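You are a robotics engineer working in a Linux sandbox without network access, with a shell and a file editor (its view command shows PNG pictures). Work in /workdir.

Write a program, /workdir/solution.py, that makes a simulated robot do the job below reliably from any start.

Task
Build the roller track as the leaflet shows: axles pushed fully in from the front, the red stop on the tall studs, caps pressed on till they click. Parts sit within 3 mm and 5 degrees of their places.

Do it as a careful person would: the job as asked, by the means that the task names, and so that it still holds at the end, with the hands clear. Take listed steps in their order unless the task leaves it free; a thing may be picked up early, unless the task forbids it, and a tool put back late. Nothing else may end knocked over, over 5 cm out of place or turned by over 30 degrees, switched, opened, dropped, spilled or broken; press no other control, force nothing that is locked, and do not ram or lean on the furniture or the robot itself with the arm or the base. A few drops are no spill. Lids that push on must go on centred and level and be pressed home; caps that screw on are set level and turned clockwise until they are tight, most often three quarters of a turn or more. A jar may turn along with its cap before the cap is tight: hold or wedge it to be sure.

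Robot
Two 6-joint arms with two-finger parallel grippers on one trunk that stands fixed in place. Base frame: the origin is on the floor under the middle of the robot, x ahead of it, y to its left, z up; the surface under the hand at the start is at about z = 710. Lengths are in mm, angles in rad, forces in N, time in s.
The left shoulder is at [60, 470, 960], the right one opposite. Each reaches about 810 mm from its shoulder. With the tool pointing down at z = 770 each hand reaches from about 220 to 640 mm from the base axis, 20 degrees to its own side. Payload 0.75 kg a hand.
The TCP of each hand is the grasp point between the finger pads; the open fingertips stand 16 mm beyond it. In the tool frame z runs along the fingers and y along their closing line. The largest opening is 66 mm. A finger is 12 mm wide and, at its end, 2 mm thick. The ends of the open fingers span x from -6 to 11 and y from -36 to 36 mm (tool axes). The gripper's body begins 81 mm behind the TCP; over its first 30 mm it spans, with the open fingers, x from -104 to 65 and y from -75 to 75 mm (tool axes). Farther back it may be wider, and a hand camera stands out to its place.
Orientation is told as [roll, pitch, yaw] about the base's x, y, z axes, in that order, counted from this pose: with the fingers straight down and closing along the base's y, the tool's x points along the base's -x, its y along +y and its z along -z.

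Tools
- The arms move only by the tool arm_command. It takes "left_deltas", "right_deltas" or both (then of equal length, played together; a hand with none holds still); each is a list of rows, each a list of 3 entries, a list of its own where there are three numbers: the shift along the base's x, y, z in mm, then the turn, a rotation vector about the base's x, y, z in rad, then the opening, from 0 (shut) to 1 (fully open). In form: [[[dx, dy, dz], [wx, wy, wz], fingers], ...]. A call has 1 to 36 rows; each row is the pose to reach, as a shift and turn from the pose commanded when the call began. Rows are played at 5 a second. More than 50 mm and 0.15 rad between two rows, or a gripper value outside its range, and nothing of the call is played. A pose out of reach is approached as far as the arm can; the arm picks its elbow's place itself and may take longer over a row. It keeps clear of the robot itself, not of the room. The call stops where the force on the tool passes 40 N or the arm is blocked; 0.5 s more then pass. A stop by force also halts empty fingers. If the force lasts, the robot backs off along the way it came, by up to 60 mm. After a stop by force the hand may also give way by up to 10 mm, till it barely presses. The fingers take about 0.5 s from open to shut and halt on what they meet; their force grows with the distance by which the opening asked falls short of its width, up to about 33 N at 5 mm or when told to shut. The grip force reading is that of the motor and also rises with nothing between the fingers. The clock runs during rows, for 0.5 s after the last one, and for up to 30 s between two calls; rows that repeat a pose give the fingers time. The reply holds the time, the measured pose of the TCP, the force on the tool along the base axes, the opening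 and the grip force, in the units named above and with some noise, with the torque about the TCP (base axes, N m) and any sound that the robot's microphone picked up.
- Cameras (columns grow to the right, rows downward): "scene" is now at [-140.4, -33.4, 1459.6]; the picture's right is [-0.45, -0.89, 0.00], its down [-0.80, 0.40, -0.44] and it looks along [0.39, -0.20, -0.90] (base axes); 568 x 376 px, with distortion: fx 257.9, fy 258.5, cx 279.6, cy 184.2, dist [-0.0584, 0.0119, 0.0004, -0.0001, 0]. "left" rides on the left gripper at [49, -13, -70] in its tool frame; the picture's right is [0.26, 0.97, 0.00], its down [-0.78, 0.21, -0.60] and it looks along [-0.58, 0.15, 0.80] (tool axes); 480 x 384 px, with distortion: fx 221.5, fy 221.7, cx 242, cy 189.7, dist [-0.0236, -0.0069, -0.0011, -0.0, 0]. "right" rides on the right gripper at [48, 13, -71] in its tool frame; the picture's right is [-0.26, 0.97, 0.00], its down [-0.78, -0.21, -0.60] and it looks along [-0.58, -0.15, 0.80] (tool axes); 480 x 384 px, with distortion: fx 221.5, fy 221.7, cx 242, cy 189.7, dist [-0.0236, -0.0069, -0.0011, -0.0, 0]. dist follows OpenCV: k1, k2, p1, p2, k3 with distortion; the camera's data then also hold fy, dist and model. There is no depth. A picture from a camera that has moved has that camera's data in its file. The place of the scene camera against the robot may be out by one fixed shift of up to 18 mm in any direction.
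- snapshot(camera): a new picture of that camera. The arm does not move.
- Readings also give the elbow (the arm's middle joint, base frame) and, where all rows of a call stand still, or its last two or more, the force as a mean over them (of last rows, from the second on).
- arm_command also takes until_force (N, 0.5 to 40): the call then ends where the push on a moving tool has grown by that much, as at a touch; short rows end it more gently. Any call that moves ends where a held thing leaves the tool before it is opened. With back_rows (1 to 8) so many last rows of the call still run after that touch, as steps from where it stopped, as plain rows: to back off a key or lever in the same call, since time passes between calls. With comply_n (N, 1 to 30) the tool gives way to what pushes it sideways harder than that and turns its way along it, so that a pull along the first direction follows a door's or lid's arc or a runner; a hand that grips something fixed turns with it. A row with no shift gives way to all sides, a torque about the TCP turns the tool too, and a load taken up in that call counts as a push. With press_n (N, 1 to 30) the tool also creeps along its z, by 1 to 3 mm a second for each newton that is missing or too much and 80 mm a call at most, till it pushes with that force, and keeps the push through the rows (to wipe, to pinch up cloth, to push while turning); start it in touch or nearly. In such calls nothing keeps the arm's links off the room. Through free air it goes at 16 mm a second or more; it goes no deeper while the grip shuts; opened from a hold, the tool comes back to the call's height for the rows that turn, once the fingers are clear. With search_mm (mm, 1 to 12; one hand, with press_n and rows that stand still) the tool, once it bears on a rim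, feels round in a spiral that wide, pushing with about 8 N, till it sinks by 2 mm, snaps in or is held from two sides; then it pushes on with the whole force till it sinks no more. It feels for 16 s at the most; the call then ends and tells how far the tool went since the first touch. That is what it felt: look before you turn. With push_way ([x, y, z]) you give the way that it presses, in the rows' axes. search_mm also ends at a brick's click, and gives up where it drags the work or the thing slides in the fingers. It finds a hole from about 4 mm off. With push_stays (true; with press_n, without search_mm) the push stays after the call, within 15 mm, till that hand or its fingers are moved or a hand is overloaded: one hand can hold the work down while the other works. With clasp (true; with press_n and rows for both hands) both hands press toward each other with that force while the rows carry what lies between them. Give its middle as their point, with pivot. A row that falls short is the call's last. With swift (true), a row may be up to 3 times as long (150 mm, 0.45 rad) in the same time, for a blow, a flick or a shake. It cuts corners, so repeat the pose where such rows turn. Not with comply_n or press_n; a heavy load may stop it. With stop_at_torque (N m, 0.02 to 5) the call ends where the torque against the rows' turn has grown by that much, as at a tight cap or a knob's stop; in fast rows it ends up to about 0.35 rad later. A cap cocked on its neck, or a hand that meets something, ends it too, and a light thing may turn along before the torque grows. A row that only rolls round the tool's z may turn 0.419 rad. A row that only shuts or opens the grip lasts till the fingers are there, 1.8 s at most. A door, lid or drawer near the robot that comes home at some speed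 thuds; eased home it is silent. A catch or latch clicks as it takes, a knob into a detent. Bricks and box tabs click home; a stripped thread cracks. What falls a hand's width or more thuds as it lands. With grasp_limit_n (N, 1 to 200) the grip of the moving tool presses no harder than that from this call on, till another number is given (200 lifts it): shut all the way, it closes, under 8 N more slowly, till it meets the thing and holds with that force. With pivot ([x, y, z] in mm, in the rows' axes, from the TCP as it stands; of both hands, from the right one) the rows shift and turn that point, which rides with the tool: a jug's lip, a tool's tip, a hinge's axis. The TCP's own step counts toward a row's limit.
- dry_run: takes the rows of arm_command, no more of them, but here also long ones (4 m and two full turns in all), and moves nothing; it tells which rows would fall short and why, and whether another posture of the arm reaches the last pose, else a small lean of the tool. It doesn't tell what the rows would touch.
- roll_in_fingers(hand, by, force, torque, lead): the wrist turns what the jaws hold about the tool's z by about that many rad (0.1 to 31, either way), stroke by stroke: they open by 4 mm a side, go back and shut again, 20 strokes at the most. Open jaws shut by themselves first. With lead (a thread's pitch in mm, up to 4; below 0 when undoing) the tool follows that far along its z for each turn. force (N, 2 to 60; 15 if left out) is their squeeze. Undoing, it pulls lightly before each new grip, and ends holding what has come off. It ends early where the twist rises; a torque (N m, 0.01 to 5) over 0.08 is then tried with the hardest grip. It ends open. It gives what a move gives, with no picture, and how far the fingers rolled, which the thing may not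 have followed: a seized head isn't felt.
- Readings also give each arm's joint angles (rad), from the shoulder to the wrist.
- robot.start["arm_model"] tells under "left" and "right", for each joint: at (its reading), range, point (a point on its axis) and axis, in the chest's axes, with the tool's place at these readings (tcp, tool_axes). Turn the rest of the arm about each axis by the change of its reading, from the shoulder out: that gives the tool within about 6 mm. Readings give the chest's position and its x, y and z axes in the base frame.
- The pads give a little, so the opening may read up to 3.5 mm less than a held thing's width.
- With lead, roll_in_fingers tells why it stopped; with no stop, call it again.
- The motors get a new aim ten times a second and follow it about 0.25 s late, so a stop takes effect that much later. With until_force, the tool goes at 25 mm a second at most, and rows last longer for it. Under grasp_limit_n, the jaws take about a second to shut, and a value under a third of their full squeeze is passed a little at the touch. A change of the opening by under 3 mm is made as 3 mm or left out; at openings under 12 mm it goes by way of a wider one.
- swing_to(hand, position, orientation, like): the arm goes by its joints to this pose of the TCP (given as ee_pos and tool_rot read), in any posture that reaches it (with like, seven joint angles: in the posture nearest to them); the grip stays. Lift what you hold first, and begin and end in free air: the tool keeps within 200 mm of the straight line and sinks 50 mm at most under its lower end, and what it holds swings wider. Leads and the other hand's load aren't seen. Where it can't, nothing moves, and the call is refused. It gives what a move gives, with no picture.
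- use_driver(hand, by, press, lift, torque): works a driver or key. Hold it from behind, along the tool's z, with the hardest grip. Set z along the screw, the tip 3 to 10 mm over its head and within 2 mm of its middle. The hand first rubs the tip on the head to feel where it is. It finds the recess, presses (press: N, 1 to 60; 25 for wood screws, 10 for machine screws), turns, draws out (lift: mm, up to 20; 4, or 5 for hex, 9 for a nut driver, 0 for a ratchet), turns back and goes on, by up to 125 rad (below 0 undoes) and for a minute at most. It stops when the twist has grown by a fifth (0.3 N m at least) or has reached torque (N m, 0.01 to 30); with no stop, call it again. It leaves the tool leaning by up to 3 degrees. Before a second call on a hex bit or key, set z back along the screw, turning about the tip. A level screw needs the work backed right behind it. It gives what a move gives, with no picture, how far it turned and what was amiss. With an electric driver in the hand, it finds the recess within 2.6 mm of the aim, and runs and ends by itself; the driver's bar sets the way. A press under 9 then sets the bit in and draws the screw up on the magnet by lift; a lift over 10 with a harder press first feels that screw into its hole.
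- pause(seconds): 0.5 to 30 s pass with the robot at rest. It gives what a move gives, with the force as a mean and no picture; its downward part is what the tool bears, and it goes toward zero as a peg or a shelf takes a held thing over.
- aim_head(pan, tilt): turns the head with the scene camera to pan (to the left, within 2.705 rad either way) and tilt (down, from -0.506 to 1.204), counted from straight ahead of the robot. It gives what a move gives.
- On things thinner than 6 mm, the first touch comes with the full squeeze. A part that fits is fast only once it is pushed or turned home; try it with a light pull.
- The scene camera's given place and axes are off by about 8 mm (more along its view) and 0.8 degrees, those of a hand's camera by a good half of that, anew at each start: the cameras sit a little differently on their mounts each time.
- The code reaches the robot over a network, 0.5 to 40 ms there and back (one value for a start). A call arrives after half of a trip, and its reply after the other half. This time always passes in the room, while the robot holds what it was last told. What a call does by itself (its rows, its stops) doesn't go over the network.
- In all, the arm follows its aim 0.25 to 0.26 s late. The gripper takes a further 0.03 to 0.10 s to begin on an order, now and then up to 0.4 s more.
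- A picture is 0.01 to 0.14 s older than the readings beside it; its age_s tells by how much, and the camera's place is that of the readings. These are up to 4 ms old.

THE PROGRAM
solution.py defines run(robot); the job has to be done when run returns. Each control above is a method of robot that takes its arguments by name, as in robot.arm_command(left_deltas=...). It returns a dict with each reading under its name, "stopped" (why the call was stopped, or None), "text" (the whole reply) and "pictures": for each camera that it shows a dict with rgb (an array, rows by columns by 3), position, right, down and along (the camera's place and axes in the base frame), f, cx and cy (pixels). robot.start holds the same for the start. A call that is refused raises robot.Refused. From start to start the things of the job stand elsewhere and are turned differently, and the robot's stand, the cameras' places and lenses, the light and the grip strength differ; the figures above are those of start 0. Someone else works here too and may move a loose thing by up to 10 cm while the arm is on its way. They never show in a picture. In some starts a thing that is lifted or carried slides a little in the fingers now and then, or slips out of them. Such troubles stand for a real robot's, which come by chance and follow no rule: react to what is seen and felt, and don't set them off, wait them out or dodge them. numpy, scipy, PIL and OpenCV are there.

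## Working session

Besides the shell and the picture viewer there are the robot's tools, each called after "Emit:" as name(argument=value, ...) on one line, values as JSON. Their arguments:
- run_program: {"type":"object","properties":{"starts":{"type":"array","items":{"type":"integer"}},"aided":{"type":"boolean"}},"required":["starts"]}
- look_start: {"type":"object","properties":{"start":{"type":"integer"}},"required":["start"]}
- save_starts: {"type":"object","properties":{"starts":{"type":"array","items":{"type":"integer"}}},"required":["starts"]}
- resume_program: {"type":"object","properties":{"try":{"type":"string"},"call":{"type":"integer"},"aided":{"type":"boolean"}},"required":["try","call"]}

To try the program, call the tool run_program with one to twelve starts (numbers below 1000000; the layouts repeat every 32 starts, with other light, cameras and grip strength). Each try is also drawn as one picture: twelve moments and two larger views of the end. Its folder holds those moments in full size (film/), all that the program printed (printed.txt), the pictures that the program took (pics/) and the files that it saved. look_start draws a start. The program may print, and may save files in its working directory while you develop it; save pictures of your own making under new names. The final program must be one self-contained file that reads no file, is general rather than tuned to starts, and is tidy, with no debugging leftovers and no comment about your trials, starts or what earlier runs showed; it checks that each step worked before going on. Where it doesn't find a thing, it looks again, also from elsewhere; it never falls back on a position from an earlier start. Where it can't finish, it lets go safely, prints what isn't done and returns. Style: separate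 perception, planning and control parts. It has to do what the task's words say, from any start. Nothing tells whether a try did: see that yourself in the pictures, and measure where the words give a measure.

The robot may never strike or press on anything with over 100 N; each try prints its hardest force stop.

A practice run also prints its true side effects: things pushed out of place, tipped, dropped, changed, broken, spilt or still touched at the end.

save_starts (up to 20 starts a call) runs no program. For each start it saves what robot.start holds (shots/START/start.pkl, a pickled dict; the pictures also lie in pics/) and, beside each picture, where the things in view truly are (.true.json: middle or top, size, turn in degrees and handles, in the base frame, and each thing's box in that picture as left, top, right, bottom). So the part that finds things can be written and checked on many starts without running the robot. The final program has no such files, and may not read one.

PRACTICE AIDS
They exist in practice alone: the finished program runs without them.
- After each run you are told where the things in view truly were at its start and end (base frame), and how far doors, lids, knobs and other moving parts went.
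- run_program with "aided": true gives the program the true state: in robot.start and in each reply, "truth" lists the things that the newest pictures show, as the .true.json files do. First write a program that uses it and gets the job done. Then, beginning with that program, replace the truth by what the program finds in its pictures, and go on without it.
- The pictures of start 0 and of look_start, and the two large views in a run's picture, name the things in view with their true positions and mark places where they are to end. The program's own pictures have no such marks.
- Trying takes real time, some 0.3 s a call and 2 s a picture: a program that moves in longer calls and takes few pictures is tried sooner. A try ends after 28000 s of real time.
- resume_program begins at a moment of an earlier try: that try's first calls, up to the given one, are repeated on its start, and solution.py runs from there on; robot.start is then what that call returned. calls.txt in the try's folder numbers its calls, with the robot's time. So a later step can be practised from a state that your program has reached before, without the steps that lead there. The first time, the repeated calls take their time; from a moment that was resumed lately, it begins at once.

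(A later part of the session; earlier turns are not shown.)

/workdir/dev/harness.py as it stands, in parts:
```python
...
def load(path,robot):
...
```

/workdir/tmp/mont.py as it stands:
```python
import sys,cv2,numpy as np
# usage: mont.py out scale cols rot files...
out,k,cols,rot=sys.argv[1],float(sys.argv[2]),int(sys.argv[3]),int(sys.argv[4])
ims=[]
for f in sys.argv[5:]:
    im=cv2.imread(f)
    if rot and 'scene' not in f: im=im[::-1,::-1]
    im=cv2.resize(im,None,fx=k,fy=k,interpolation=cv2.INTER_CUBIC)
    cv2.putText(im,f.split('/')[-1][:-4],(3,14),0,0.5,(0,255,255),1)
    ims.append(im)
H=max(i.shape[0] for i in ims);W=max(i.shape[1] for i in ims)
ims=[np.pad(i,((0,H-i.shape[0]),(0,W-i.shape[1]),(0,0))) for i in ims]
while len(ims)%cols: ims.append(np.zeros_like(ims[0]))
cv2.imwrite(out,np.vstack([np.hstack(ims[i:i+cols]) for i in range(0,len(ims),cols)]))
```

View /workdir/start0/pics/000_scene.png

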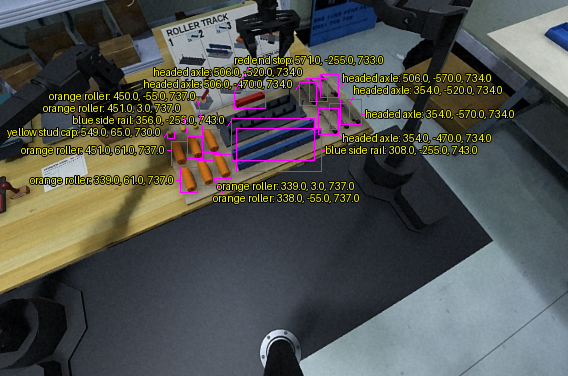

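```bash
cd /workdir; cat solution.py; ls runs/016_start12 runs/013_start12; grep -E "==|placed|pressed|direct|relay|snap" runs/016_start12/log.txt | head -60; grep -E "==" runs/013_start12/log.txt
```

```text
import sys;sys.path[:0]=['/workdir/src','/workdir/dev']
from harness import *
from l_job import *
def f(r):
    w=steps(r,Job,last=-1)
    for c in w.built(CAP)[::-1]:
        p=c.world[:3,3]
        if p[1]>0:
            say('cap',p);home=pose((np.sign(p[0])*48,143.1,62.5))
            w.press(c,home,8.5*Z,-Z,(6,12,18,24,30,34,38))
def run(robot): main(robot,f)
runs/013_start12:
calls.pkl
calls.txt
ck
film
film.png
fit
log.txt
pics
printed.txt
solution.py

runs/016_start12:
calls.pkl
calls.txt
ck
film
film.png
fit
log.txt
pics
printed.txt
solution.py
 489  458.9 === step 15 stop ()
 489  458.9 direct 7.112406309363248 right
 524  500.8 placed stop [-0.3  0.4 -0.1 -0.3  0.2 -0.4]
 525  502.1 == checkpoint stop; resume call 525 cpu 6
 525  502.1 === step 16 cap (48, -143.1)
 525  502.1 direct 40 None
 525  502.1 relay 5.1178321411026095 left [-150.   120.     8.5]
 582  598.2 placed cap [-0.5 -1.  -1.9]
 614  614.7 pressed [0. 0. 0.]
 615  616.0 == checkpoint cap; resume call 615 cpu 45
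 615  616.0 === step 17 cap (-48, -143.1)
 615  616.0 direct 40 None
 615  616.0 relay 6.209980624721055 left [-150.   120.     8.5]
 668  697.3 placed cap [-0.3  0.8 -2.4]
 682  705.3 TEXT heard: snap
 700  714.2 pressed [-0.5  0.5  0.8]
 701  715.6 == checkpoint cap; resume call 701 cpu 77
 701  715.6 === step 18 cap (48, 143.1)
 701  715.6 direct 10.273917287420868 left
 728  743.4 placed cap [-0.5  0.3 -2.9]
 761  766.5 pressed [ 1.4  0.8 -0.3]
 762  767.6 == checkpoint cap; resume call 762 cpu 83
 762  767.6 === step 19 cap (-48, 143.1)
 762  767.6 direct 9.130331464133654 left
 803  811.0 placed cap [ 0.5  0.5 -3.1]
 836  834.1 pressed [ 0.8  0.5 -0.1]
 837  835.3 == checkpoint cap; resume call 837 cpu 90
   0    0.0 === step 0 survey ()
  22   39.9 == checkpoint survey; resume call 22 cpu 14
  22   39.9 === step 1 rail (48,)
  81   84.3 == checkpoint rail; resume call 81 cpu 20
  81   84.3 === step 2 rail (-48,)
 145  133.8 == checkpoint rail; resume call 145 cpu 26
 145  133.8 === step 3 roller (np.float64(-105.0),)
 193  185.3 == checkpoint roller; resume call 193 cpu 34
 193  185.3 === step 4 roller (np.float64(-63.0),)
 237  222.4 == checkpoint roller; resume call 237 cpu 40
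 237  222.4 === step 5 roller (np.float64(-21.0),)
 303  292.1 == checkpoint roller; resume call 303 cpu 59
 303  292.1 === step 6 roller (np.float64(21.0),)
 411  378.9 == checkpoint roller; resume call 411 cpu 79
 411  378.9 === step 7 roller (np.float64(63.0),)
 451  422.4 == checkpoint roller; resume call 451 cpu 86
 451  422.4 === step 8 roller (np.float64(105.0),)
 489  458.9 == checkpoint roller; resume call 489 cpu 91
 489  458.9 === step 9 axle (np.float64(-105.0),)
 558  511.3 == checkpoint axle; resume call 558 cpu 101
 558  511.3 === step 10 axle (np.float64(-63.0),)
 631  570.1 == checkpoint axle; resume call 631 cpu 110
 631  570.1 === step 11 axle (np.float64(-21.0),)
 713  633.2 == checkpoint axle; resume call 713 cpu 120
 713  633.2 === step 12 axle (np.float64(21.0),)
    say('=== step',k,name,a);getattr(w,name)(*a)
```

View /workdir/runs/016_start12/film.png

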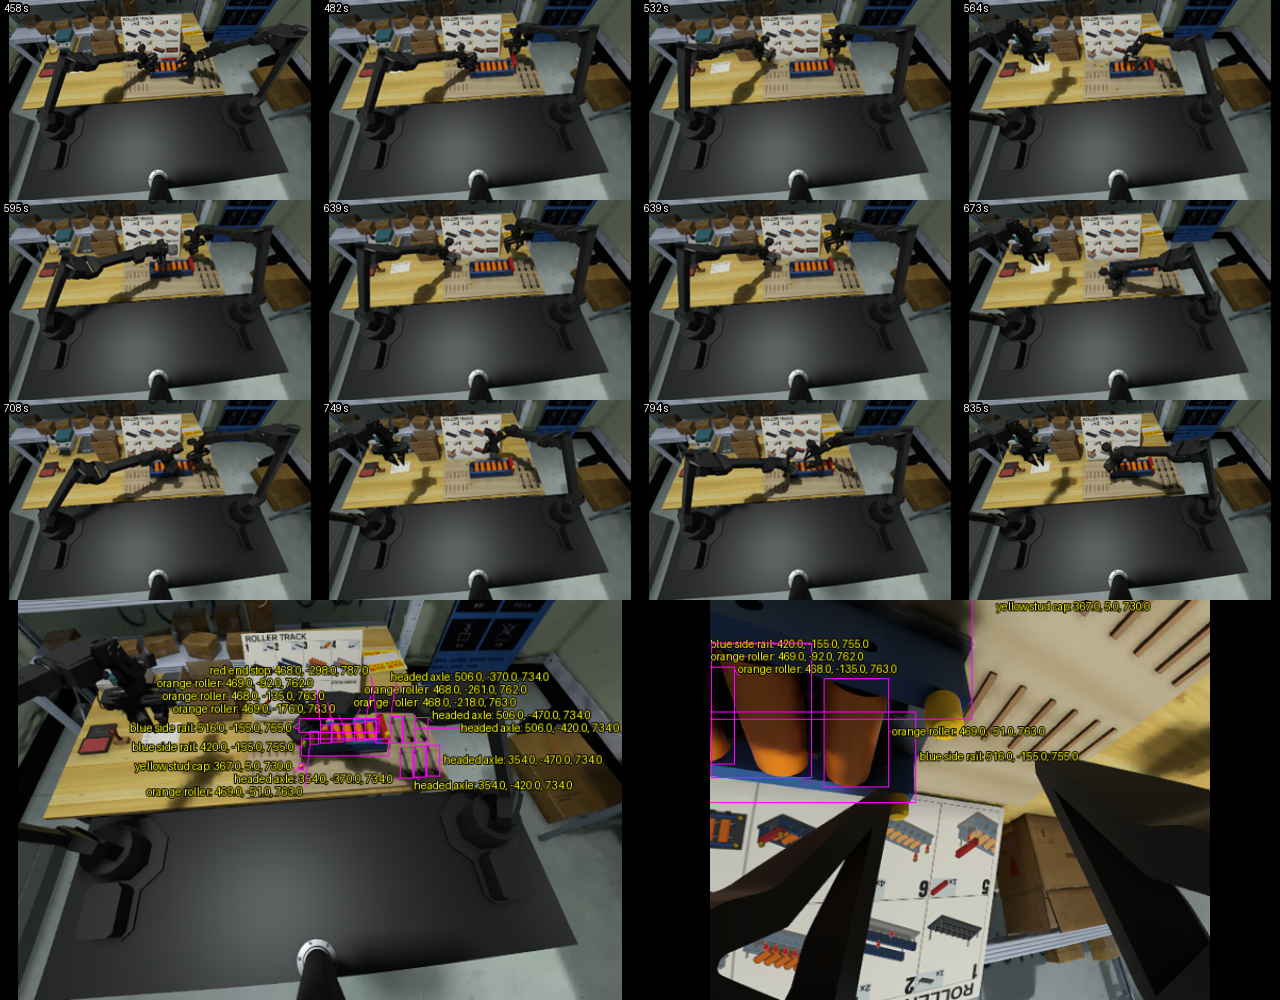

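```bash
cd /workdir; python3 - <<'E'
import json,glob
t=json.load(open(sorted(glob.glob('shots/12/pics/*scene.true.json'))[0]))
for x in (t if isinstance(t,list) else t.get('things',t)): print(x)
E
cat runs/016_start12/printed.txt | tail -5; grep -n "step 3 \|step 4 \|step 5 \|step 6 " runs/013_start12/log.txt
```

```text
{'name': 'blue side rail', 'centre': [308.0, -155.0, 743.0], 'size': [310.0, 14.0, 42.0], 'yaw': -90.0, 'tilt': 0, 'foot_top_z': [722.0, 764.0], 'box': [267, 157, 354, 172]}
{'name': 'blue side rail', 'centre': [356.0, -155.0, 743.0], 'size': [310.0, 14.0, 42.0], 'yaw': -90.0, 'tilt': 0, 'foot_top_z': [722.0, 764.0], 'box': [266, 145, 352, 161]}
{'name': 'orange roller', 'centre': [339.0, 161.0, 737.0], 'size': [30.0, 30.0, 80.0], 'yaw': -90.0, 'tilt': 90, 'foot_top_z': [721.0, 753.0], 'box': [219, 153, 228, 176]}
{'name': 'headed axle', 'centre': [354.0, -370.0, 734.0], 'size': [16.0, 16.0, 127.0], 'yaw': -90.0, 'tilt': 90, 'foot_top_z': [725.0, 743.0], 'box': [359, 138, 371, 167]}
{'name': 'orange roller', 'centre': [339.0, 103.0, 737.0], 'size': [30.0, 30.0, 80.0], 'yaw': -90.0, 'tilt': 90, 'foot_top_z': [721.0, 753.0], 'box': [236, 152, 244, 175]}
{'name': 'headed axle', 'centre': [354.0, -420.0, 734.0], 'size': [16.0, 16.0, 127.0], 'yaw': -90.0, 'tilt': 90, 'foot_top_z': [725.0, 743.0], 'box': [372, 137, 383, 166]}
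{'name': 'orange roller', 'centre': [339.0, 45.0, 737.0], 'size': [30.0, 30.0, 80.0], 'yaw': -90.0, 'tilt': 90, 'foot_top_z': [721.0, 753.0], 'box': [251, 151, 260, 174]}
{'name': 'headed axle', 'centre': [354.0, -470.0, 734.0], 'size': [16.0, 16.0, 127.0], 'yaw': -90.0, 'tilt': 90, 'foot_top_z': [725.0, 743.0], 'box': [384, 136, 396, 165]}
{'name': 'orange roller', 'centre': [451.0, 161.0, 737.0], 'size': [30.0, 30.0, 80.0], 'yaw': -90.0, 'tilt': 90, 'foot_top_z': [721.0, 753.0], 'box': [220, 129, 228, 151]}
{'name': 'headed axle', 'centre': [506.0, -370.0, 734.0], 'size': [16.0, 16.0, 127.0], 'yaw': -90.0, 'tilt': 90, 'foot_top_z': [725.0, 743.0], 'box': [350, 109, 361, 134]}
{'name': 'orange roller', 'centre': [451.0, 103.0, 737.0], 'size': [30.0, 30.0, 80.0], 'yaw': -90.0, 'tilt': 90, 'foot_top_z': [721.0, 753.0], 'box': [235, 128, 244, 150]}
{'name': 'headed axle', 'centre': [506.0, -420.0, 734.0], 'size': [16.0, 16.0, 127.0], 'yaw': -90.0, 'tilt': 90, 'foot_top_z': [725.0, 743.0], 'box': [362, 108, 373, 134]}
{'name': 'orange roller', 'centre': [451.0, 45.0, 737.0], 'size': [30.0, 30.0, 80.0], 'yaw': -90.0, 'tilt': 90, 'foot_top_z': [721.0, 753.0], 'box': [250, 127, 259, 149]}
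{'name': 'headed axle', 'centre': [506.0, -470.0, 734.0], 'size': [16.0, 16.0, 127.0], 'yaw': -90.0, 'tilt': 90, 'foot_top_z': [725.0, 743.0], 'box': [373, 108, 385, 133]}
{'name': 'red end stop', 'centre': [571.0, -155.0, 733.0], 'size': [118.0, 20.0, 22.0], 'yaw': -90.0, 'tilt': 0, 'foot_top_z': [722.0, 744.0], 'box': [287, 108, 316, 117]}
{'name': 'yellow stud cap', 'centre': [549.0, 165.0, 730.0], 'size': [18.0, 18.0, 17.0], 'yaw': -90.0, 'tilt': 0, 'foot_top_z': [722.0, 739.0]}
                                                                                                                                                                                                                                                                                                                                                                                                                                                                                                                                                                                                                                                                                                                                                                                                                                                                                                                                                                                                                                                                                                                                                                                                                                                                                                                                                                                                                                                                                                                                                            
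168: 145  133.8 === step 3 roller (np.float64(-105.0),)
214: 193  185.3 === step 4 roller (np.float64(-63.0),)
256: 237  222.4 === step 5 roller (np.float64(-21.0),)
316: 303  292.1 === step 6 roller (np.float64(21.0),)
```

```bash
cd /workdir; grep -E "press|snap|STOP" runs/016_start12/log.txt | cut -c1-170; echo; grep -E "press|snap|STOP|cap \[" runs/018_start12/log.txt | cut -c1-170
```

```text
 592  603.3 press 0 True [1.6, 0.1, 1.5] [ 0.6  0.8 -1.6] [0. 0. 0.]
 595  604.7 press 6 True [-0.6, -0.5, 3.0] [-2.  -1.  -6.3] [0. 0. 0.]
 598  606.1 press 12 True [4.7, 1.8, 10.9] [-2.  -1.  -6.4] [0. 0. 0.]
 601  607.6 press 18 True [6.0, 1.9, 15.2] [-2.  -1.1 -6.5] [0. 0. 0.]
 604  609.0 press 24 True [1.6, 1.2, 15.2] [-2.  -1.  -6.4] [0. 0. 0.]
 607  610.4 press 30 True [4.7, 3.1, 19.7] [-2.  -1.  -6.4] [0. 0. 0.]
 610  611.8 press 36 True [7.2, 3.3, 23.8] [-2.  -1.1 -6.5] [0. 0. 0.]
 614  614.7 pressed [0. 0. 0.]
 678  702.4 press 0 True [-7.9, -3.3, 6.1] [ 0.4 -0.8  2.2] [-0.1  0.7  2. ]
 681  703.9 press 6 True [0.4, -0.9, 11.0] [ 0.8 -0.5  2. ] [-0.3  0.7  1.7]
 682  705.3 TEXT heard: snap
 684  705.3 press 12 True [-0.8, -1.1, 13.4] [ 0.6 -0.9  0.9] [-0.6  0.4  0.8]
 687  706.9 press 18 True [0.6, -0.5, 23.3] [ 0.6 -0.8  0.8] [-0.6  0.4  0.9]
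 690  708.4 press 24 True [2.5, -0.2, 25.4] [ 0.5 -0.8  0.9] [-0.8  0.4  1.6]
 693  709.9 press 30 True [3.9, 0.9, 32.1] [ 0.5 -0.8  0.8] [-0.7  0.4  1.4]
 696  711.4 press 36 True [4.3, 1.5, 35.6] [ 0.5 -0.8  0.8] [-0.7  0.4  1.3]
 700  714.2 pressed [-0.5  0.5  0.8]
 739  755.7 press 0 True [0.8, 0.3, 3.5] [2.  1.  1.8] [1.  0.7 0.2]
 742  757.0 press 6 True [5.4, 6.6, 9.7] [1.7 0.4 1.5] [ 0.7  0.3 -0.1]
 745  758.2 press 12 True [1.8, 2.2, 11.9] [ 1.5 -0.1  1.3] [ 0.7 -0.  -0.2]
 748  759.5 press 18 True [6.7, 7.2, 17.1] [ 1.4 -0.5  1. ] [ 1.   0.2 -0.7]
 751  760.8 press 24 True [9.4, 8.4, 20.3] [ 1.5 -0.5  0.9] [ 0.9  0.  -0.6]
 754  762.0 press 30 True [9.7, 9.0, 21.8] [ 1.4 -0.5  0.9] [ 0.9  0.1 -0.7]
 757  763.3 press 36 True [16.0, 16.7, 27.3] [ 1.1 -0.6  1.2] [ 0.6 -0.  -0.3]
 761  766.5 pressed [ 1.4  0.8 -0.3]
 814  823.5 press 0 True [0.4, 0.7, 4.4] [0.8 1.2 1.9] [0.8 0.4 0.1]
 817  824.8 press 6 True [2.0, 2.8, 11.2] [1.1 1.2 1.4] [ 1.2  0.4 -0.1]
 820  826.1 press 12 True [2.3, 2.3, 12.2] [0.6 0.6 1.4] [ 0.8 -0.1 -0.3]
 823  827.4 press 18 True [4.4, 5.8, 17.6] [0.1 0.4 1.3] [ 0.7 -0.1 -0.5]
 826  828.7 press 24 True [3.5, 5.3, 18.0] [0.1 0.1 0.9] [ 0.8 -0.2 -0.7]
 829  830.0 press 30 True [7.8, 13.8, 24.5] [-0.1 -0.   0.9] [ 0.7 -0.1 -0.7]
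 832  831.3 press 36 True [7.1, 9.6, 27.5] [-0.2  0.   0.9] [ 0.6 -0.1 -0.7]
 836  834.1 pressed [ 0.8  0.5 -0.1]

 837  835.3 cap [-47.2 143.6  62.4]
 847  839.9 press 0 True [0.8, 0.3, 4.2] [1.8 0.7 1.8] [ 0.9  0.8 -0.2]
 850  841.1 press 6 True [3.8, 4.1, 13.1] [1.6 0.5 1.2] [ 0.9  0.6 -0.3]
 853  842.5 press 12 True [3.2, 2.5, 17.8] [1.5 0.3 1.2] [ 0.7  0.4 -0.3]
 856  843.8 press 18 True [3.3, 3.7, 22.2] [ 1.3 -0.1  1. ] [ 0.4  0.2 -0.5]
 859  845.1 press 24 True [3.9, 2.9, 22.7] [ 1.7 -0.6  0.7] [ 0.5 -0.2 -0.7]
 860  846.4 TEXT arm_command heard: snap
 862  846.4 press 30 True [4.8, 5.1, 24.3] [ 1.5 -0.   0.1] [ 0.8  0.2 -1.3]
 865  847.7 press 34 True [5.5, 5.2, 32.2] [ 1.3 -0.   0.1] [ 0.7  0.2 -1.3]
 868  849.0 press 38 True [3.9, 3.9, 37.1] [ 1.5 -0.1  0.1] [ 0.8  0.2 -1.3]
 872  851.8 pressed [ 0.7  0.2 -1.5]
 872  851.8 cap [ 48.  143.1  63.5]
 882  857.0 press 0 True [-4.4, -5.4, 2.0] [ 0.1 -0.5  1.9] [1.3 0.8 0.1]
 885  858.3 press 6 True [0.5, -0.5, 10.0] [ 0.1 -0.5  1.6] [1.4 0.7 0. ]
 888  859.6 press 12 True [-2.4, -3.7, 18.0] [ 0.2 -0.4  1.3] [ 1.6  0.8 -0.1]
 889  860.9 TEXT arm_command heard: snap
 891  860.9 press 18 True [2.6, 2.1, 17.7] [-0.4 -1.1  0.4] [ 1.1  0.3 -1. ]
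 894  862.1 press 24 True [2.6, 3.4, 25.4] [-0.2 -0.9  0.3] [ 1.1  0.3 -1. ]
 897  863.4 press 30 True [4.9, 5.1, 32.5] [-0.1 -0.8  0.2] [ 1.3  0.4 -1. ]
 900  864.7 press 34 True [-0.1, 0.5, 34.6] [-0.1 -0.8  0.1] [ 1.3  0.4 -1.1]
 903  866.0 press 38 True [-0.4, 0.1, 37.9] [-0.1 -0.7  0.1] [ 1.2  0.4 -1.1]
 907  868.8 pressed [ 1.3  0.5 -1.4]
```

```bash
cd /workdir; sed -n 1,200p runs/014_start12/log.txt | cut -c1-200 | head -150
```

```text
sed: can't read runs/014_start12/log.txt: No such file or directory
```

```bash
cd /workdir; sed -n 1,130p runs/015_start12/log.txt | cut -c1-220
```

```text
 489  458.9 resumed /workdir/runs/013_start12/ck/0489.pkl
 489  458.9 direct 0.8083738418557092 right
 490  465.1   move r 22 miss [ 0.1  0.1 -0.9 -0.2 -0.1 -0.1] q [ 3.3  2.7  1.6 -6.4 -6.3 10.2] F [1.3, -0.2, 3.9] w 66.0
 491  465.1 look 0.15s kit 614/0.84 r [-1.   0.   0.7 -0.   0.2 -0.3]
 492  466.2   move r 2 miss [ 0.3  1.2  0.5 -0.2  0.1 -0.2] q [ 7.7 -0.8 -2.8 -8.3  5.9 18. ] F [0.8, 0.8, 2.5] w 66.0
 493  466.2 look 0.10s kit 593/0.78 r [-0.4 -0.3  0.1 -0.1 -0.   0. ]
 494  467.5   move r 3 miss [-1.1 -0.8  0.9 -0.1 -0.  -0. ] q [-2.4 -5.6  4.7 -4.   0.3  2. ] F [1.5, 1.4, 3.2] w 31.9
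 495  467.5 look 0.10s kit 443/0.74 r [-0.8  0.1 -0.1 -0.   0.2  0.1]
 496  468.5   move r 2 miss [ 0.1 -0.6  0.2 -0.1  0.2  0.2] q [-1.7  0.1 -2.7 -3.3  6.1 -1.8] F [-3.3, -1.2, 2.5] w 31.9
 497  468.5 look 0.12s kit 420/0.70 r [-0.4 -0.1 -0.4 -0.   0.1 -0.1]
 499  470.7   move r 3 miss [-2.2 -0.7 -0.9 -0.2  0.6  0.1] q [  0.4   3.2   1.  -10.6   5.5   7.7] F [3.8, 1.1, -4.8] w 14.6
 500  474.7   move r 16 miss [-0.1 -1.8  0.5  0.1 -0.  -0.2] q [-3.8 -4.9  6.4 -0.1 -2.8  0.2] F [-2.9, -2.5, 2.6] w 14.6
 502  484.2   move l 34 miss [ 0.7 -0.6  0.1  0.2  0.2 -0. ] q [ -0.1  10.  -21.8  -8.4  11.8  13.9] F [-7.4, 5.5, 2.1] w 66.0
 504  484.2 look 0.33s kit 977/0.60 l [ 1.1  1.2 -0.5  0.4 -0.4  0.2] r [-0.6 -1.7 -1.2 -0.3  0.5  0.4] axle [-0.5 -0.2 -0.7 -0.1  0.  -0.1] 78/0.65
 505  485.3   move r 1 miss [ 0.2 -1.1 -0.3  0.2 -0.  -0.1] q [-3.8 -1.7  4.1  1.  -4.9 -1.4] F [-2.9, -3.9, 0.8] w 14.6
 507  485.3 look 0.23s kit 976/0.65 l [-0.1  0.1 -0.3  0.   0.  -0. ] r [-0.5  0.  -0.1 -0.1  0.2 -0. ] axle [ 0.3  0.  -0.2 -0.   0.4  0. ] 81/0.60
 507  485.3 keys 112 [-112.6   -1.4   -0.9 -112.6   -1.1   -0.3]
 508  486.3   move r 1 miss [-1.1 -0.8  0.2 -0.2  0.4 -0.3] q [-1.1  0.7 -1.5  6.4  8.6 -3.2] F [-4.7, -3.9, 0.2] w 14.6
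 510  486.3 look 0.23s kit 997/0.68 l [-0.9 -0.5 -0.1  0.   0.  -0.1] r [ 0.3  0.3 -0.4  0.   0.1 -0.1] axle [ 0.2  0.  -0.5 -0.  -0.1 -0. ] 80/0.62
 510  486.3 keys 108 [-109.1   -1.1   -0.5 -109.1   -0.7   -0. ]
 511  491.1   move r 20 miss [-1.2 -1.1 -1.  -0.   0.4  0.1] q [-2.1  1.5  2.8  5.6 -0.5 -8. ] F [-3.6, -3.1, 0.6] w 14.6
 513  491.1 look 0.25s kit 1011/0.67 l [ 0.2 -0.2  0.6 -0.1 -0.1  0. ] r [ 0.7 -0.4  0.1 -0.1 -0.1 -0.2] axle [ 0.1  0.  -0.3 -0.  -0.1 -0.1] 72/0.74
 513  491.1 keys 98.5 [-99.   -1.5  -0.9 -99.   -1.4  -0.7]
 514  492.1   move r 1 miss [-2.  -1.2 -1.3 -0.1  0.1  0.2] q [ 1.8 -0.3  7.9 -1.  -5.7 -0.4] F [-3.9, -4.2, 0.4] w 14.6
 516  492.1 look 0.24s kit 1024/0.68 l [ 0.1  0.  -0.1 -0.  -0.   0. ] r [ 0.1 -0.2 -0.3 -0.  -0.1 -0.2] axle [ 0.1  0.1 -0.2 -0.  -0.1 -0.1] 70/0.70
 516  492.1 keys 93 [-95.   -1.   -1.2 -95.   -1.2  -1.3]
 517  496.9   move r 20 miss [-0.4 -1.  -2.1 -0.   0.2  0.2] q [-2.   4.5  2.4  0.8 -5.4 -5. ] F [-4.9, -5.1, 0.9] w 14.6
 519  496.9 look 0.23s kit 914/0.63 l [-0.1  0.1 -0.2  0.   0.  -0. ] r [ 0.5  0.3 -0.1  0.  -0.1  0.1] axle [ 0.   0.  -0.7 -0.  -0.6 -0. ] 61/0.67
 519  496.9 keys 83.5 [-83.5   0.5  -0.8 -83.5  -0.   -1.3]
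 520  499.2   move r 8 miss [-2.6 -0.2  0.   0.3  0.2  0.4] q [ 1.2 -6.  10.9  5.4 -6.4 -8.3] F [-5.3, -3.8, 2.7] w 14.6
 522  499.2 look 0.23s kit 1014/0.58 l [ 0.   0.1 -0.2  0.   0.  -0. ] r [-0.8  0.   0.4 -0.   0.1 -0.1] axle [ 0.5  0.  -0.2 -0.1  0.2 -0. ] 32/0.19
 522  499.2 keys 12 [-16.3   0.9   0.7 -16.3   0.6   1.2]
 523  504.1   move r 20 miss [-1.6  0.4  1.6 -0.   0.3 -0.1] q [ 1.7 -3.7  0.2  5.5  8.1 -1.6] F [-7.1, -3.7, 6.3] w 14.6
 525  504.1 look 0.21s kit 1096/0.53 l [ 0.1 -0.2  0.6 -0.1 -0.  -0. ] r [-0.1  0.3  0.1  0.1 -0.   0. ] axle [-0.  -0.  -0.3 -0.1  0.5 -0.1] 39/0.05
 525  504.1 keys 2.5 [-4.2  0.7  0.9 -4.2  0.8  1.7]
 526  505.0   move r 1 miss [-0.2  1.1  2.1 -0.2 -0.  -0.1] q [ 3.6 -2.3 -4.4 -1.1  9.7  4.3] F [0.5, 1.5, 16.2] w 14.6
 528  505.0 look 0.21s kit 1053/0.51 l [-0.   0.1  0.   0.   0.  -0. ] r [-0.1 -0.3 -0.   0.   0.  -0. ] axle [ 0.  -0.  -0.2 -0.   0.4 -0.1] 35/0.06
 528  505.0 keys 3 [-3.2  0.5  1.9 -3.2  0.7  2.3]
 529  506.0   move r 1 miss [-2.5  0.1  2.1 -0.1  0.3 -0.2] q [ 2.3 -6.3  3.   5.8  9.6  0.7] F [-5.4, -0.8, 17.6] w 14.6
 531  506.0 look 0.22s kit 1039/0.52 l [-0.1 -0.1 -0.1  0.   0.   0. ] r [ 0.1  0.5  0.2 -0.  -0.   0.1] axle [ 0.1 -0.  -0.2 -0.1  0.4 -0.1] 36/0.06
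 531  506.0 keys 0.5 [-3.   0.2  1.4 -3.   0.4  2.2]
 533  509.3   move r 4 miss [-0.8  1.6 -0.2  0.  -0.   0.2] q [ 4.4  0.7 -0.5 -0.2 -0.6  1.6] F [-1.0, -0.9, -3.5] w 22.6
 535  509.3 look 0.22s kit 1296/0.61 l [ 0.2 -0.1  0.6 -0.2 -0.   0.1] r [ 0.   0.3 -0.   0.  -0.  -0.1]
 535  509.3 placed axle [-1.7  1.3  0.9 -1.7  1.2  0.6]
 537  513.0   move r 9 miss [ 0.8 -0.2  1.8  0.   0.1  0. ] q [ -2.9  -3.9  -3.1  11.    6.6 -14.6] F [0.2, 0.5, 1.7] w 0.0
 539  513.0 look 0.22s kit 1022/0.60 l [-0.1  0.1 -0.4  0.  -0.1 -0. ] r [-0.2  0.   0.8  0.1 -0.  -0.1]
 540  514.2   move r 2 miss [-0.6  1.2 -1.4 -0.   0.3 -0. ] q [ 2.6  5.4 -4.4  7.1  3.2 -3.4] F [-3.6, -3.3, 1.7] w 0.0
 542  514.2 look 0.23s kit 1030/0.60 l [ 0.   0.  -0.1  0.   0.   0. ] r [-0.2  0.1 -0.5 -0.1  0.  -0. ]
 543  515.8   move r 4 miss [-2.2  1.6 -1.6 -0.   0.4 -0. ] q [ 5.5  4.4 -1.9  9.1  4.1 -2.1] F [-8.3, -3.7, 2.4] w 0.0
 545  515.8 look 0.23s kit 1060/0.56 l [-0.1  0.  -0.1  0.   0.  -0. ] r [-0.5 -0.4 -0.6 -0.1  0.1 -0. ]
 545  515.8 press 0 True [-8.3, -3.7, 2.4] [-2.6  1.2 -2.3] [-2.2  0.2 -0.5]
 548  517.2 look 0.24s kit 1032/0.55 l [-0.2  0.1  0.1  0.   0.  -0. ] r [ 0.4  0.1  0.7  0.1 -0.1  0. ]
 548  517.2 press 5 True [-10.8, -2.0, -1.7] [-2.4  1.2 -2.3] [-2.8 -0.8  2.4]
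 551  518.6 look 0.23s kit 1059/0.56 l [ 0.1 -0.2  1.1 -0.1 -0.1  0. ] r [-0.3 -0.3 -0.7 -0.1  0.1  0. ]
 551  518.6 press 10 True [-12.6, -1.1, -4.6] [-2.2  1.5 -2.2] [-1.9 -0.   0.1]
 552  520.0   move r 3 miss [ 0.7  0.8  1.5 -0.   0.  -0.1] q [ 0.6 -2.1 -4.8  5.9  7.1 -4.5] F [4.0, 2.8, -3.4] w 0.0
 554  520.0 look 0.23s kit 1037/0.59 l [ 0.2  0.  -0.2  0.  -0.  -0. ] r [ 0.5  0.4 -0.   0.1  0.  -0.1]
 554  520.0 pressed [-4.2  0.8  0.5]
 554  520.0 direct 0.11759789315848934 right
 556  525.9   move r 14 miss [-0.1  0.5 -0.1  0.3  0.1  0.2] q [-1.1  0.4 -0.5  6.7  0.9 -9.5] F [-3.8, -0.2, 1.4] w 65.7
 557  525.9 look 0.14s kit 664/0.69 r [-1.4 -0.1  0.9  0.3 -0.   0. ]
 558  527.0   move r 2 miss [ 0.1  1.7  0.6  0.1 -0.1 -0.1] q [ 3.5 -1.7  0.2  1.8 -0.3  3.7] F [-2.5, -0.4, 1.0] w 65.7
 559  527.0 look 0.08s kit 561/0.73 r [ 0.7 -0.3  0.7 -0.2 -0.2 -0.1]
 560  528.3   move r 3 miss [ 3.1  1.2  0.4  0.2 -0.9  0. ] q [  1.2  -0.8  -0.5   2.7 -14.1  -1.4] F [-0.8, -0.3, 1.5] w 31.9
 561  528.3 look 0.07s kit 426/0.60 r [ 0.2  0.4 -0.1 -0.1 -0.1 -0. ]
 562  529.3   move r 2 miss [ 0.6 -0.3 -0.3  0.  -0.2 -0.1] q [-0.7  0.7  0.1 -0.4 -3.6  1.2] F [-1.4, 0.0, 2.5] w 31.9
 563  529.3 look 0.07s kit 385/0.54 r [ 0.1  0.4 -0.4 -0.  -0.  -0. ]
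 565  531.4   move r 3 miss [-0.9 -0.6  0.6  0.2  0.1 -0. ] q [-2.7 -3.2  3.3  4.4  0.7 -5.2] F [5.2, 1.6, -3.6] w 14.6
 566  536.2   move r 20 miss [-2.9 -3.6 -0.3 -0.1  0.1  0.2] q [-0.4 -7.7 16.5 -0.8 -6.6 -2.9] F [-2.7, -2.9, 0.9] w 14.6
 568  536.2 look 0.36s kit 915/0.58 l [ 0.1  0.  -0.9  0.   0.1 -0. ] r [ 0.2 -0.6 -2.  -0.4  0.2  0.3] axle [ 0.  -0.2 -1.1 -0.   0.4 -0.2] 92/0.57
 569  538.6   move r 2 miss [-2.1 -1.7 -1.4 -0.2  0.1  0.2] q [ 1.6  0.2  7.7 -1.7 -4.  -1. ] F [-2.6, -2.6, 1.1] w 14.6
 571  538.6 look 0.27s kit 916/0.61 l [-0.  -0.  -0.1  0.  -0.  -0. ] r [-1.8 -0.5 -0.2 -0.2  0.3  0. ] axle [-0.1 -0.   0.1 -0.  -0.   0. ] 94/0.60
 571  538.6 keys 112 [-115.9   -1.9   -2.2 -115.9   -2.1   -1.9]
 572  539.8   move r 2 miss [-1.2 -0.2 -1.3 -0.3  0.2  0.2] q [ 2.5  4.5 -1.3 -1.2  3.4  0.4] F [-2.8, -2.6, -0.2] w 14.6
 574  539.8 look 0.23s kit 900/0.66 l [-0.   0.  -0.1  0.  -0.   0. ] r [ 0.9 -0.2 -0.1 -0.   0.  -0.2] axle [ 0.2 -0.  -0.4 -0.  -0.1  0. ] 88/0.60
 574  539.8 keys 108 [-108.3   -0.6   -1.2 -108.3   -0.5   -1.1]
 575  544.6   move r 20 miss [ 0.7  0.2 -0.8 -0.2  0.1 -0.3] q [-0.2  5.2 -5.5 -2.3  4.   6.3] F [-4.4, -4.3, 1.1] w 14.6
 577  544.6 look 0.23s kit 878/0.67 l [-0.  -0.  -0.3  0.   0.   0. ] r [-0.3 -0.2 -0.9  0.1 -0.1 -0.2] axle [ 0.1  0.  -0.2  0.   0.2 -0.1] 80/0.66
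 577  544.6 keys 98.5 [-98.1  -0.6  -1.4 -98.1  -0.2  -1.3]
 578  545.6   move r 1 miss [ 0.3 -0.5 -0.9 -0.1  0.2 -0.2] q [-1.8  3.9 -2.5  1.   2.5  1.7] F [-3.7, -4.1, 0.3] w 14.6
 580  545.6 look 0.24s kit 867/0.68 l [-0.  -0.1 -0.1 -0.   0.   0. ] r [ 0.3 -0.2 -0.3 -0.1 -0.2  0. ] axle [ 0.2  0.1 -0.3  0.1  0.1 -0.1] 77/0.70
 580  545.6 keys 93 [-92.6  -0.8  -0.8 -92.6  -0.7  -0.8]
 581  550.4   move r 20 miss [ 0.9 -1.4 -0.4 -0.1  0.2 -0.1] q [-5.1  2.  -1.7  2.   3.2 -5.8] F [-3.9, -2.6, -0.7] w 14.6
 583  550.4 look 0.21s kit 830/0.66 l [ 0.2 -0.1  0.9 -0.1 -0.   0. ] r [ 0.8  0.1 -0.3 -0.1 -0.1  0. ] axle [ 0.   0.  -0.   0.   0.1 -0.1] 69/0.71
 583  550.4 keys 83.5 [-81.7  -0.9  -0.5 -81.7  -1.1  -0.3]
 584  552.6   move r 7 miss [-2.3 -0.4 -0.2 -0.1  0.2 -0.2] q [ 2.1 -2.5  5.9  1.1  0.3  4. ] F [-5.8, -3.3, 1.8] w 14.6
 586  552.6 look 0.22s kit 799/0.47 l [-0.1  0.1  0.   0.   0.   0. ] r [-0.4  0.1  0.  -0.2  0.1  0.1] axle [ 0.1  0.   0.4 -0.1 -0.7  0.1] 37/0.22
 586  552.6 keys 12 [-15.1   0.1   1.1 -15.1   0.2   0.7]
 587  557.3   move r 20 miss [ 0.7 -0.5 -0.1 -0.2 -0.1  0. ] q [ 0.1  1.5 -2.5 -5.9  2.1  3.5] F [-6.9, -5.2, 4.7] w 14.6
 589  557.3 look 0.31s kit 840/0.46 l [-0.1  0.1 -0.2  0.   0.  -0. ] r [-0.2  0.5  0.3  0.1  0.1 -0.1] axle [-0.5  0.  -0.2  0.   0.5 -0. ] 29/0.14
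 589  557.3 keys 2.5 [-1.4 -0.   0.1 -1.4  0.1  0.6]
 591  560.6   move r 3 miss [ 1.9 -0.2 -0.6 -0.2 -0.3  0.4] q [-0.7  3.6 -4.1 -6.5 -1.7 -3.5] F [-1.5, -0.8, -4.2] w 22.6
 593  560.6 look 0.31s kit 1070/0.56 l [ 0.  -0.  -0.2  0.  -0.  -0. ] r [-0.   0.3 -1.  -0.  -0.  -0.1]
 593  560.6 placed axle [-0.6  0.4 -1.5 -0.6  0.5 -1.1]
 595  563.9   move r 6 miss [-1.5  0.5 -1.  -0.3  0.  -0.1] q [ 5.8  2.5  0.1 -8.3  3.6 14.4] F [1.0, 1.5, 1.9] w 0.0
 597  563.9 look 0.31s kit 965/0.58 l [-0.1  0.  -0.1  0.  -0.  -0. ] r [ 0.7  0.   1.2  0.  -0.  -0.1]
 598  565.1   move r 2 miss [-1.3  1.7 -0.2 -0.1 -0.2  0. ] q [ 7.3  0.6  0.7 -9.9 -0.4 15.1] F [-4.1, -2.4, 1.1] w 0.0
 600  565.1 look 0.32s kit 972/0.54 l [-0.   0.  -0.1 -0.   0.  -0. ] r [-0.5 -0.3 -0.6 -0.   0.1 -0.1]
 601  566.8   move r 4 miss [-2.   0.7 -0.5 -0.3  0.2 -0.1] q [ 6.6  1.2 -0.9 -4.3  7.9 11. ] F [-7.4, -4.5, 3.5] w 0.0
 603  566.8 look 0.32s kit 1032/0.51 l [-0.   0.1 -0.1  0.  -0.  -0. ] r [ 0.1  0.3 -0.  -0.   0.   0. ]
 603  566.8 press 0 True [-7.4, -4.5, 3.5] [-1.9  1.1 -0.6] [-2.   0.1 -0.2]
 606  568.3 look 0.30s kit 1018/0.51 l [-0.1 -0.  -0.   0.  -0.  -0. ] r [-0.   0.1  0.1 -0.  -0.  -0. ]
 606  568.3 press 5 True [-8.7, -1.9, -2.7] [-1.7  1.4 -0.6] [-1.7  0.1 -0.2]
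 609  569.8 look 0.32s kit 1049/0.52 l [-0.1  0.  -0.   0.  -0.  -0. ] r [-0.4 -0.3 -0.5 -0.1  0.1  0. ]
 609  569.8 press 10 True [-13.2, -0.6, -2.3] [-1.4  3.4 -0.1] [ 0.6  0.3 -0.4]
 610  571.2   move r 3 miss [ 1.3  0.1  0.4  0.1  0.1 -0.1] q [-2.8  1.4 -5.1  6.3  3.4 -6.3] F [4.2, 3.3, -2.9] w 0.0
 612  571.2 look 0.27s kit 995/0.57 l [ 0.1 -0.  -0.2  0.   0.   0. ] r [ 1.   0.2  0.6  0.1  0.  -0.1]
 612  571.2 pressed [ 0.7  0.5 -0.7]
 612  571.2 end cpu 16
```

```bash
cd /workdir; python3 tmp/mont.py tmp/m.jpg 0.9 1 0 runs/015_start12/fit/0510.jpg runs/015_start12/fit/0525.jpg runs/015_start12/fit/0554.jpg
```

```text
(no output)
```

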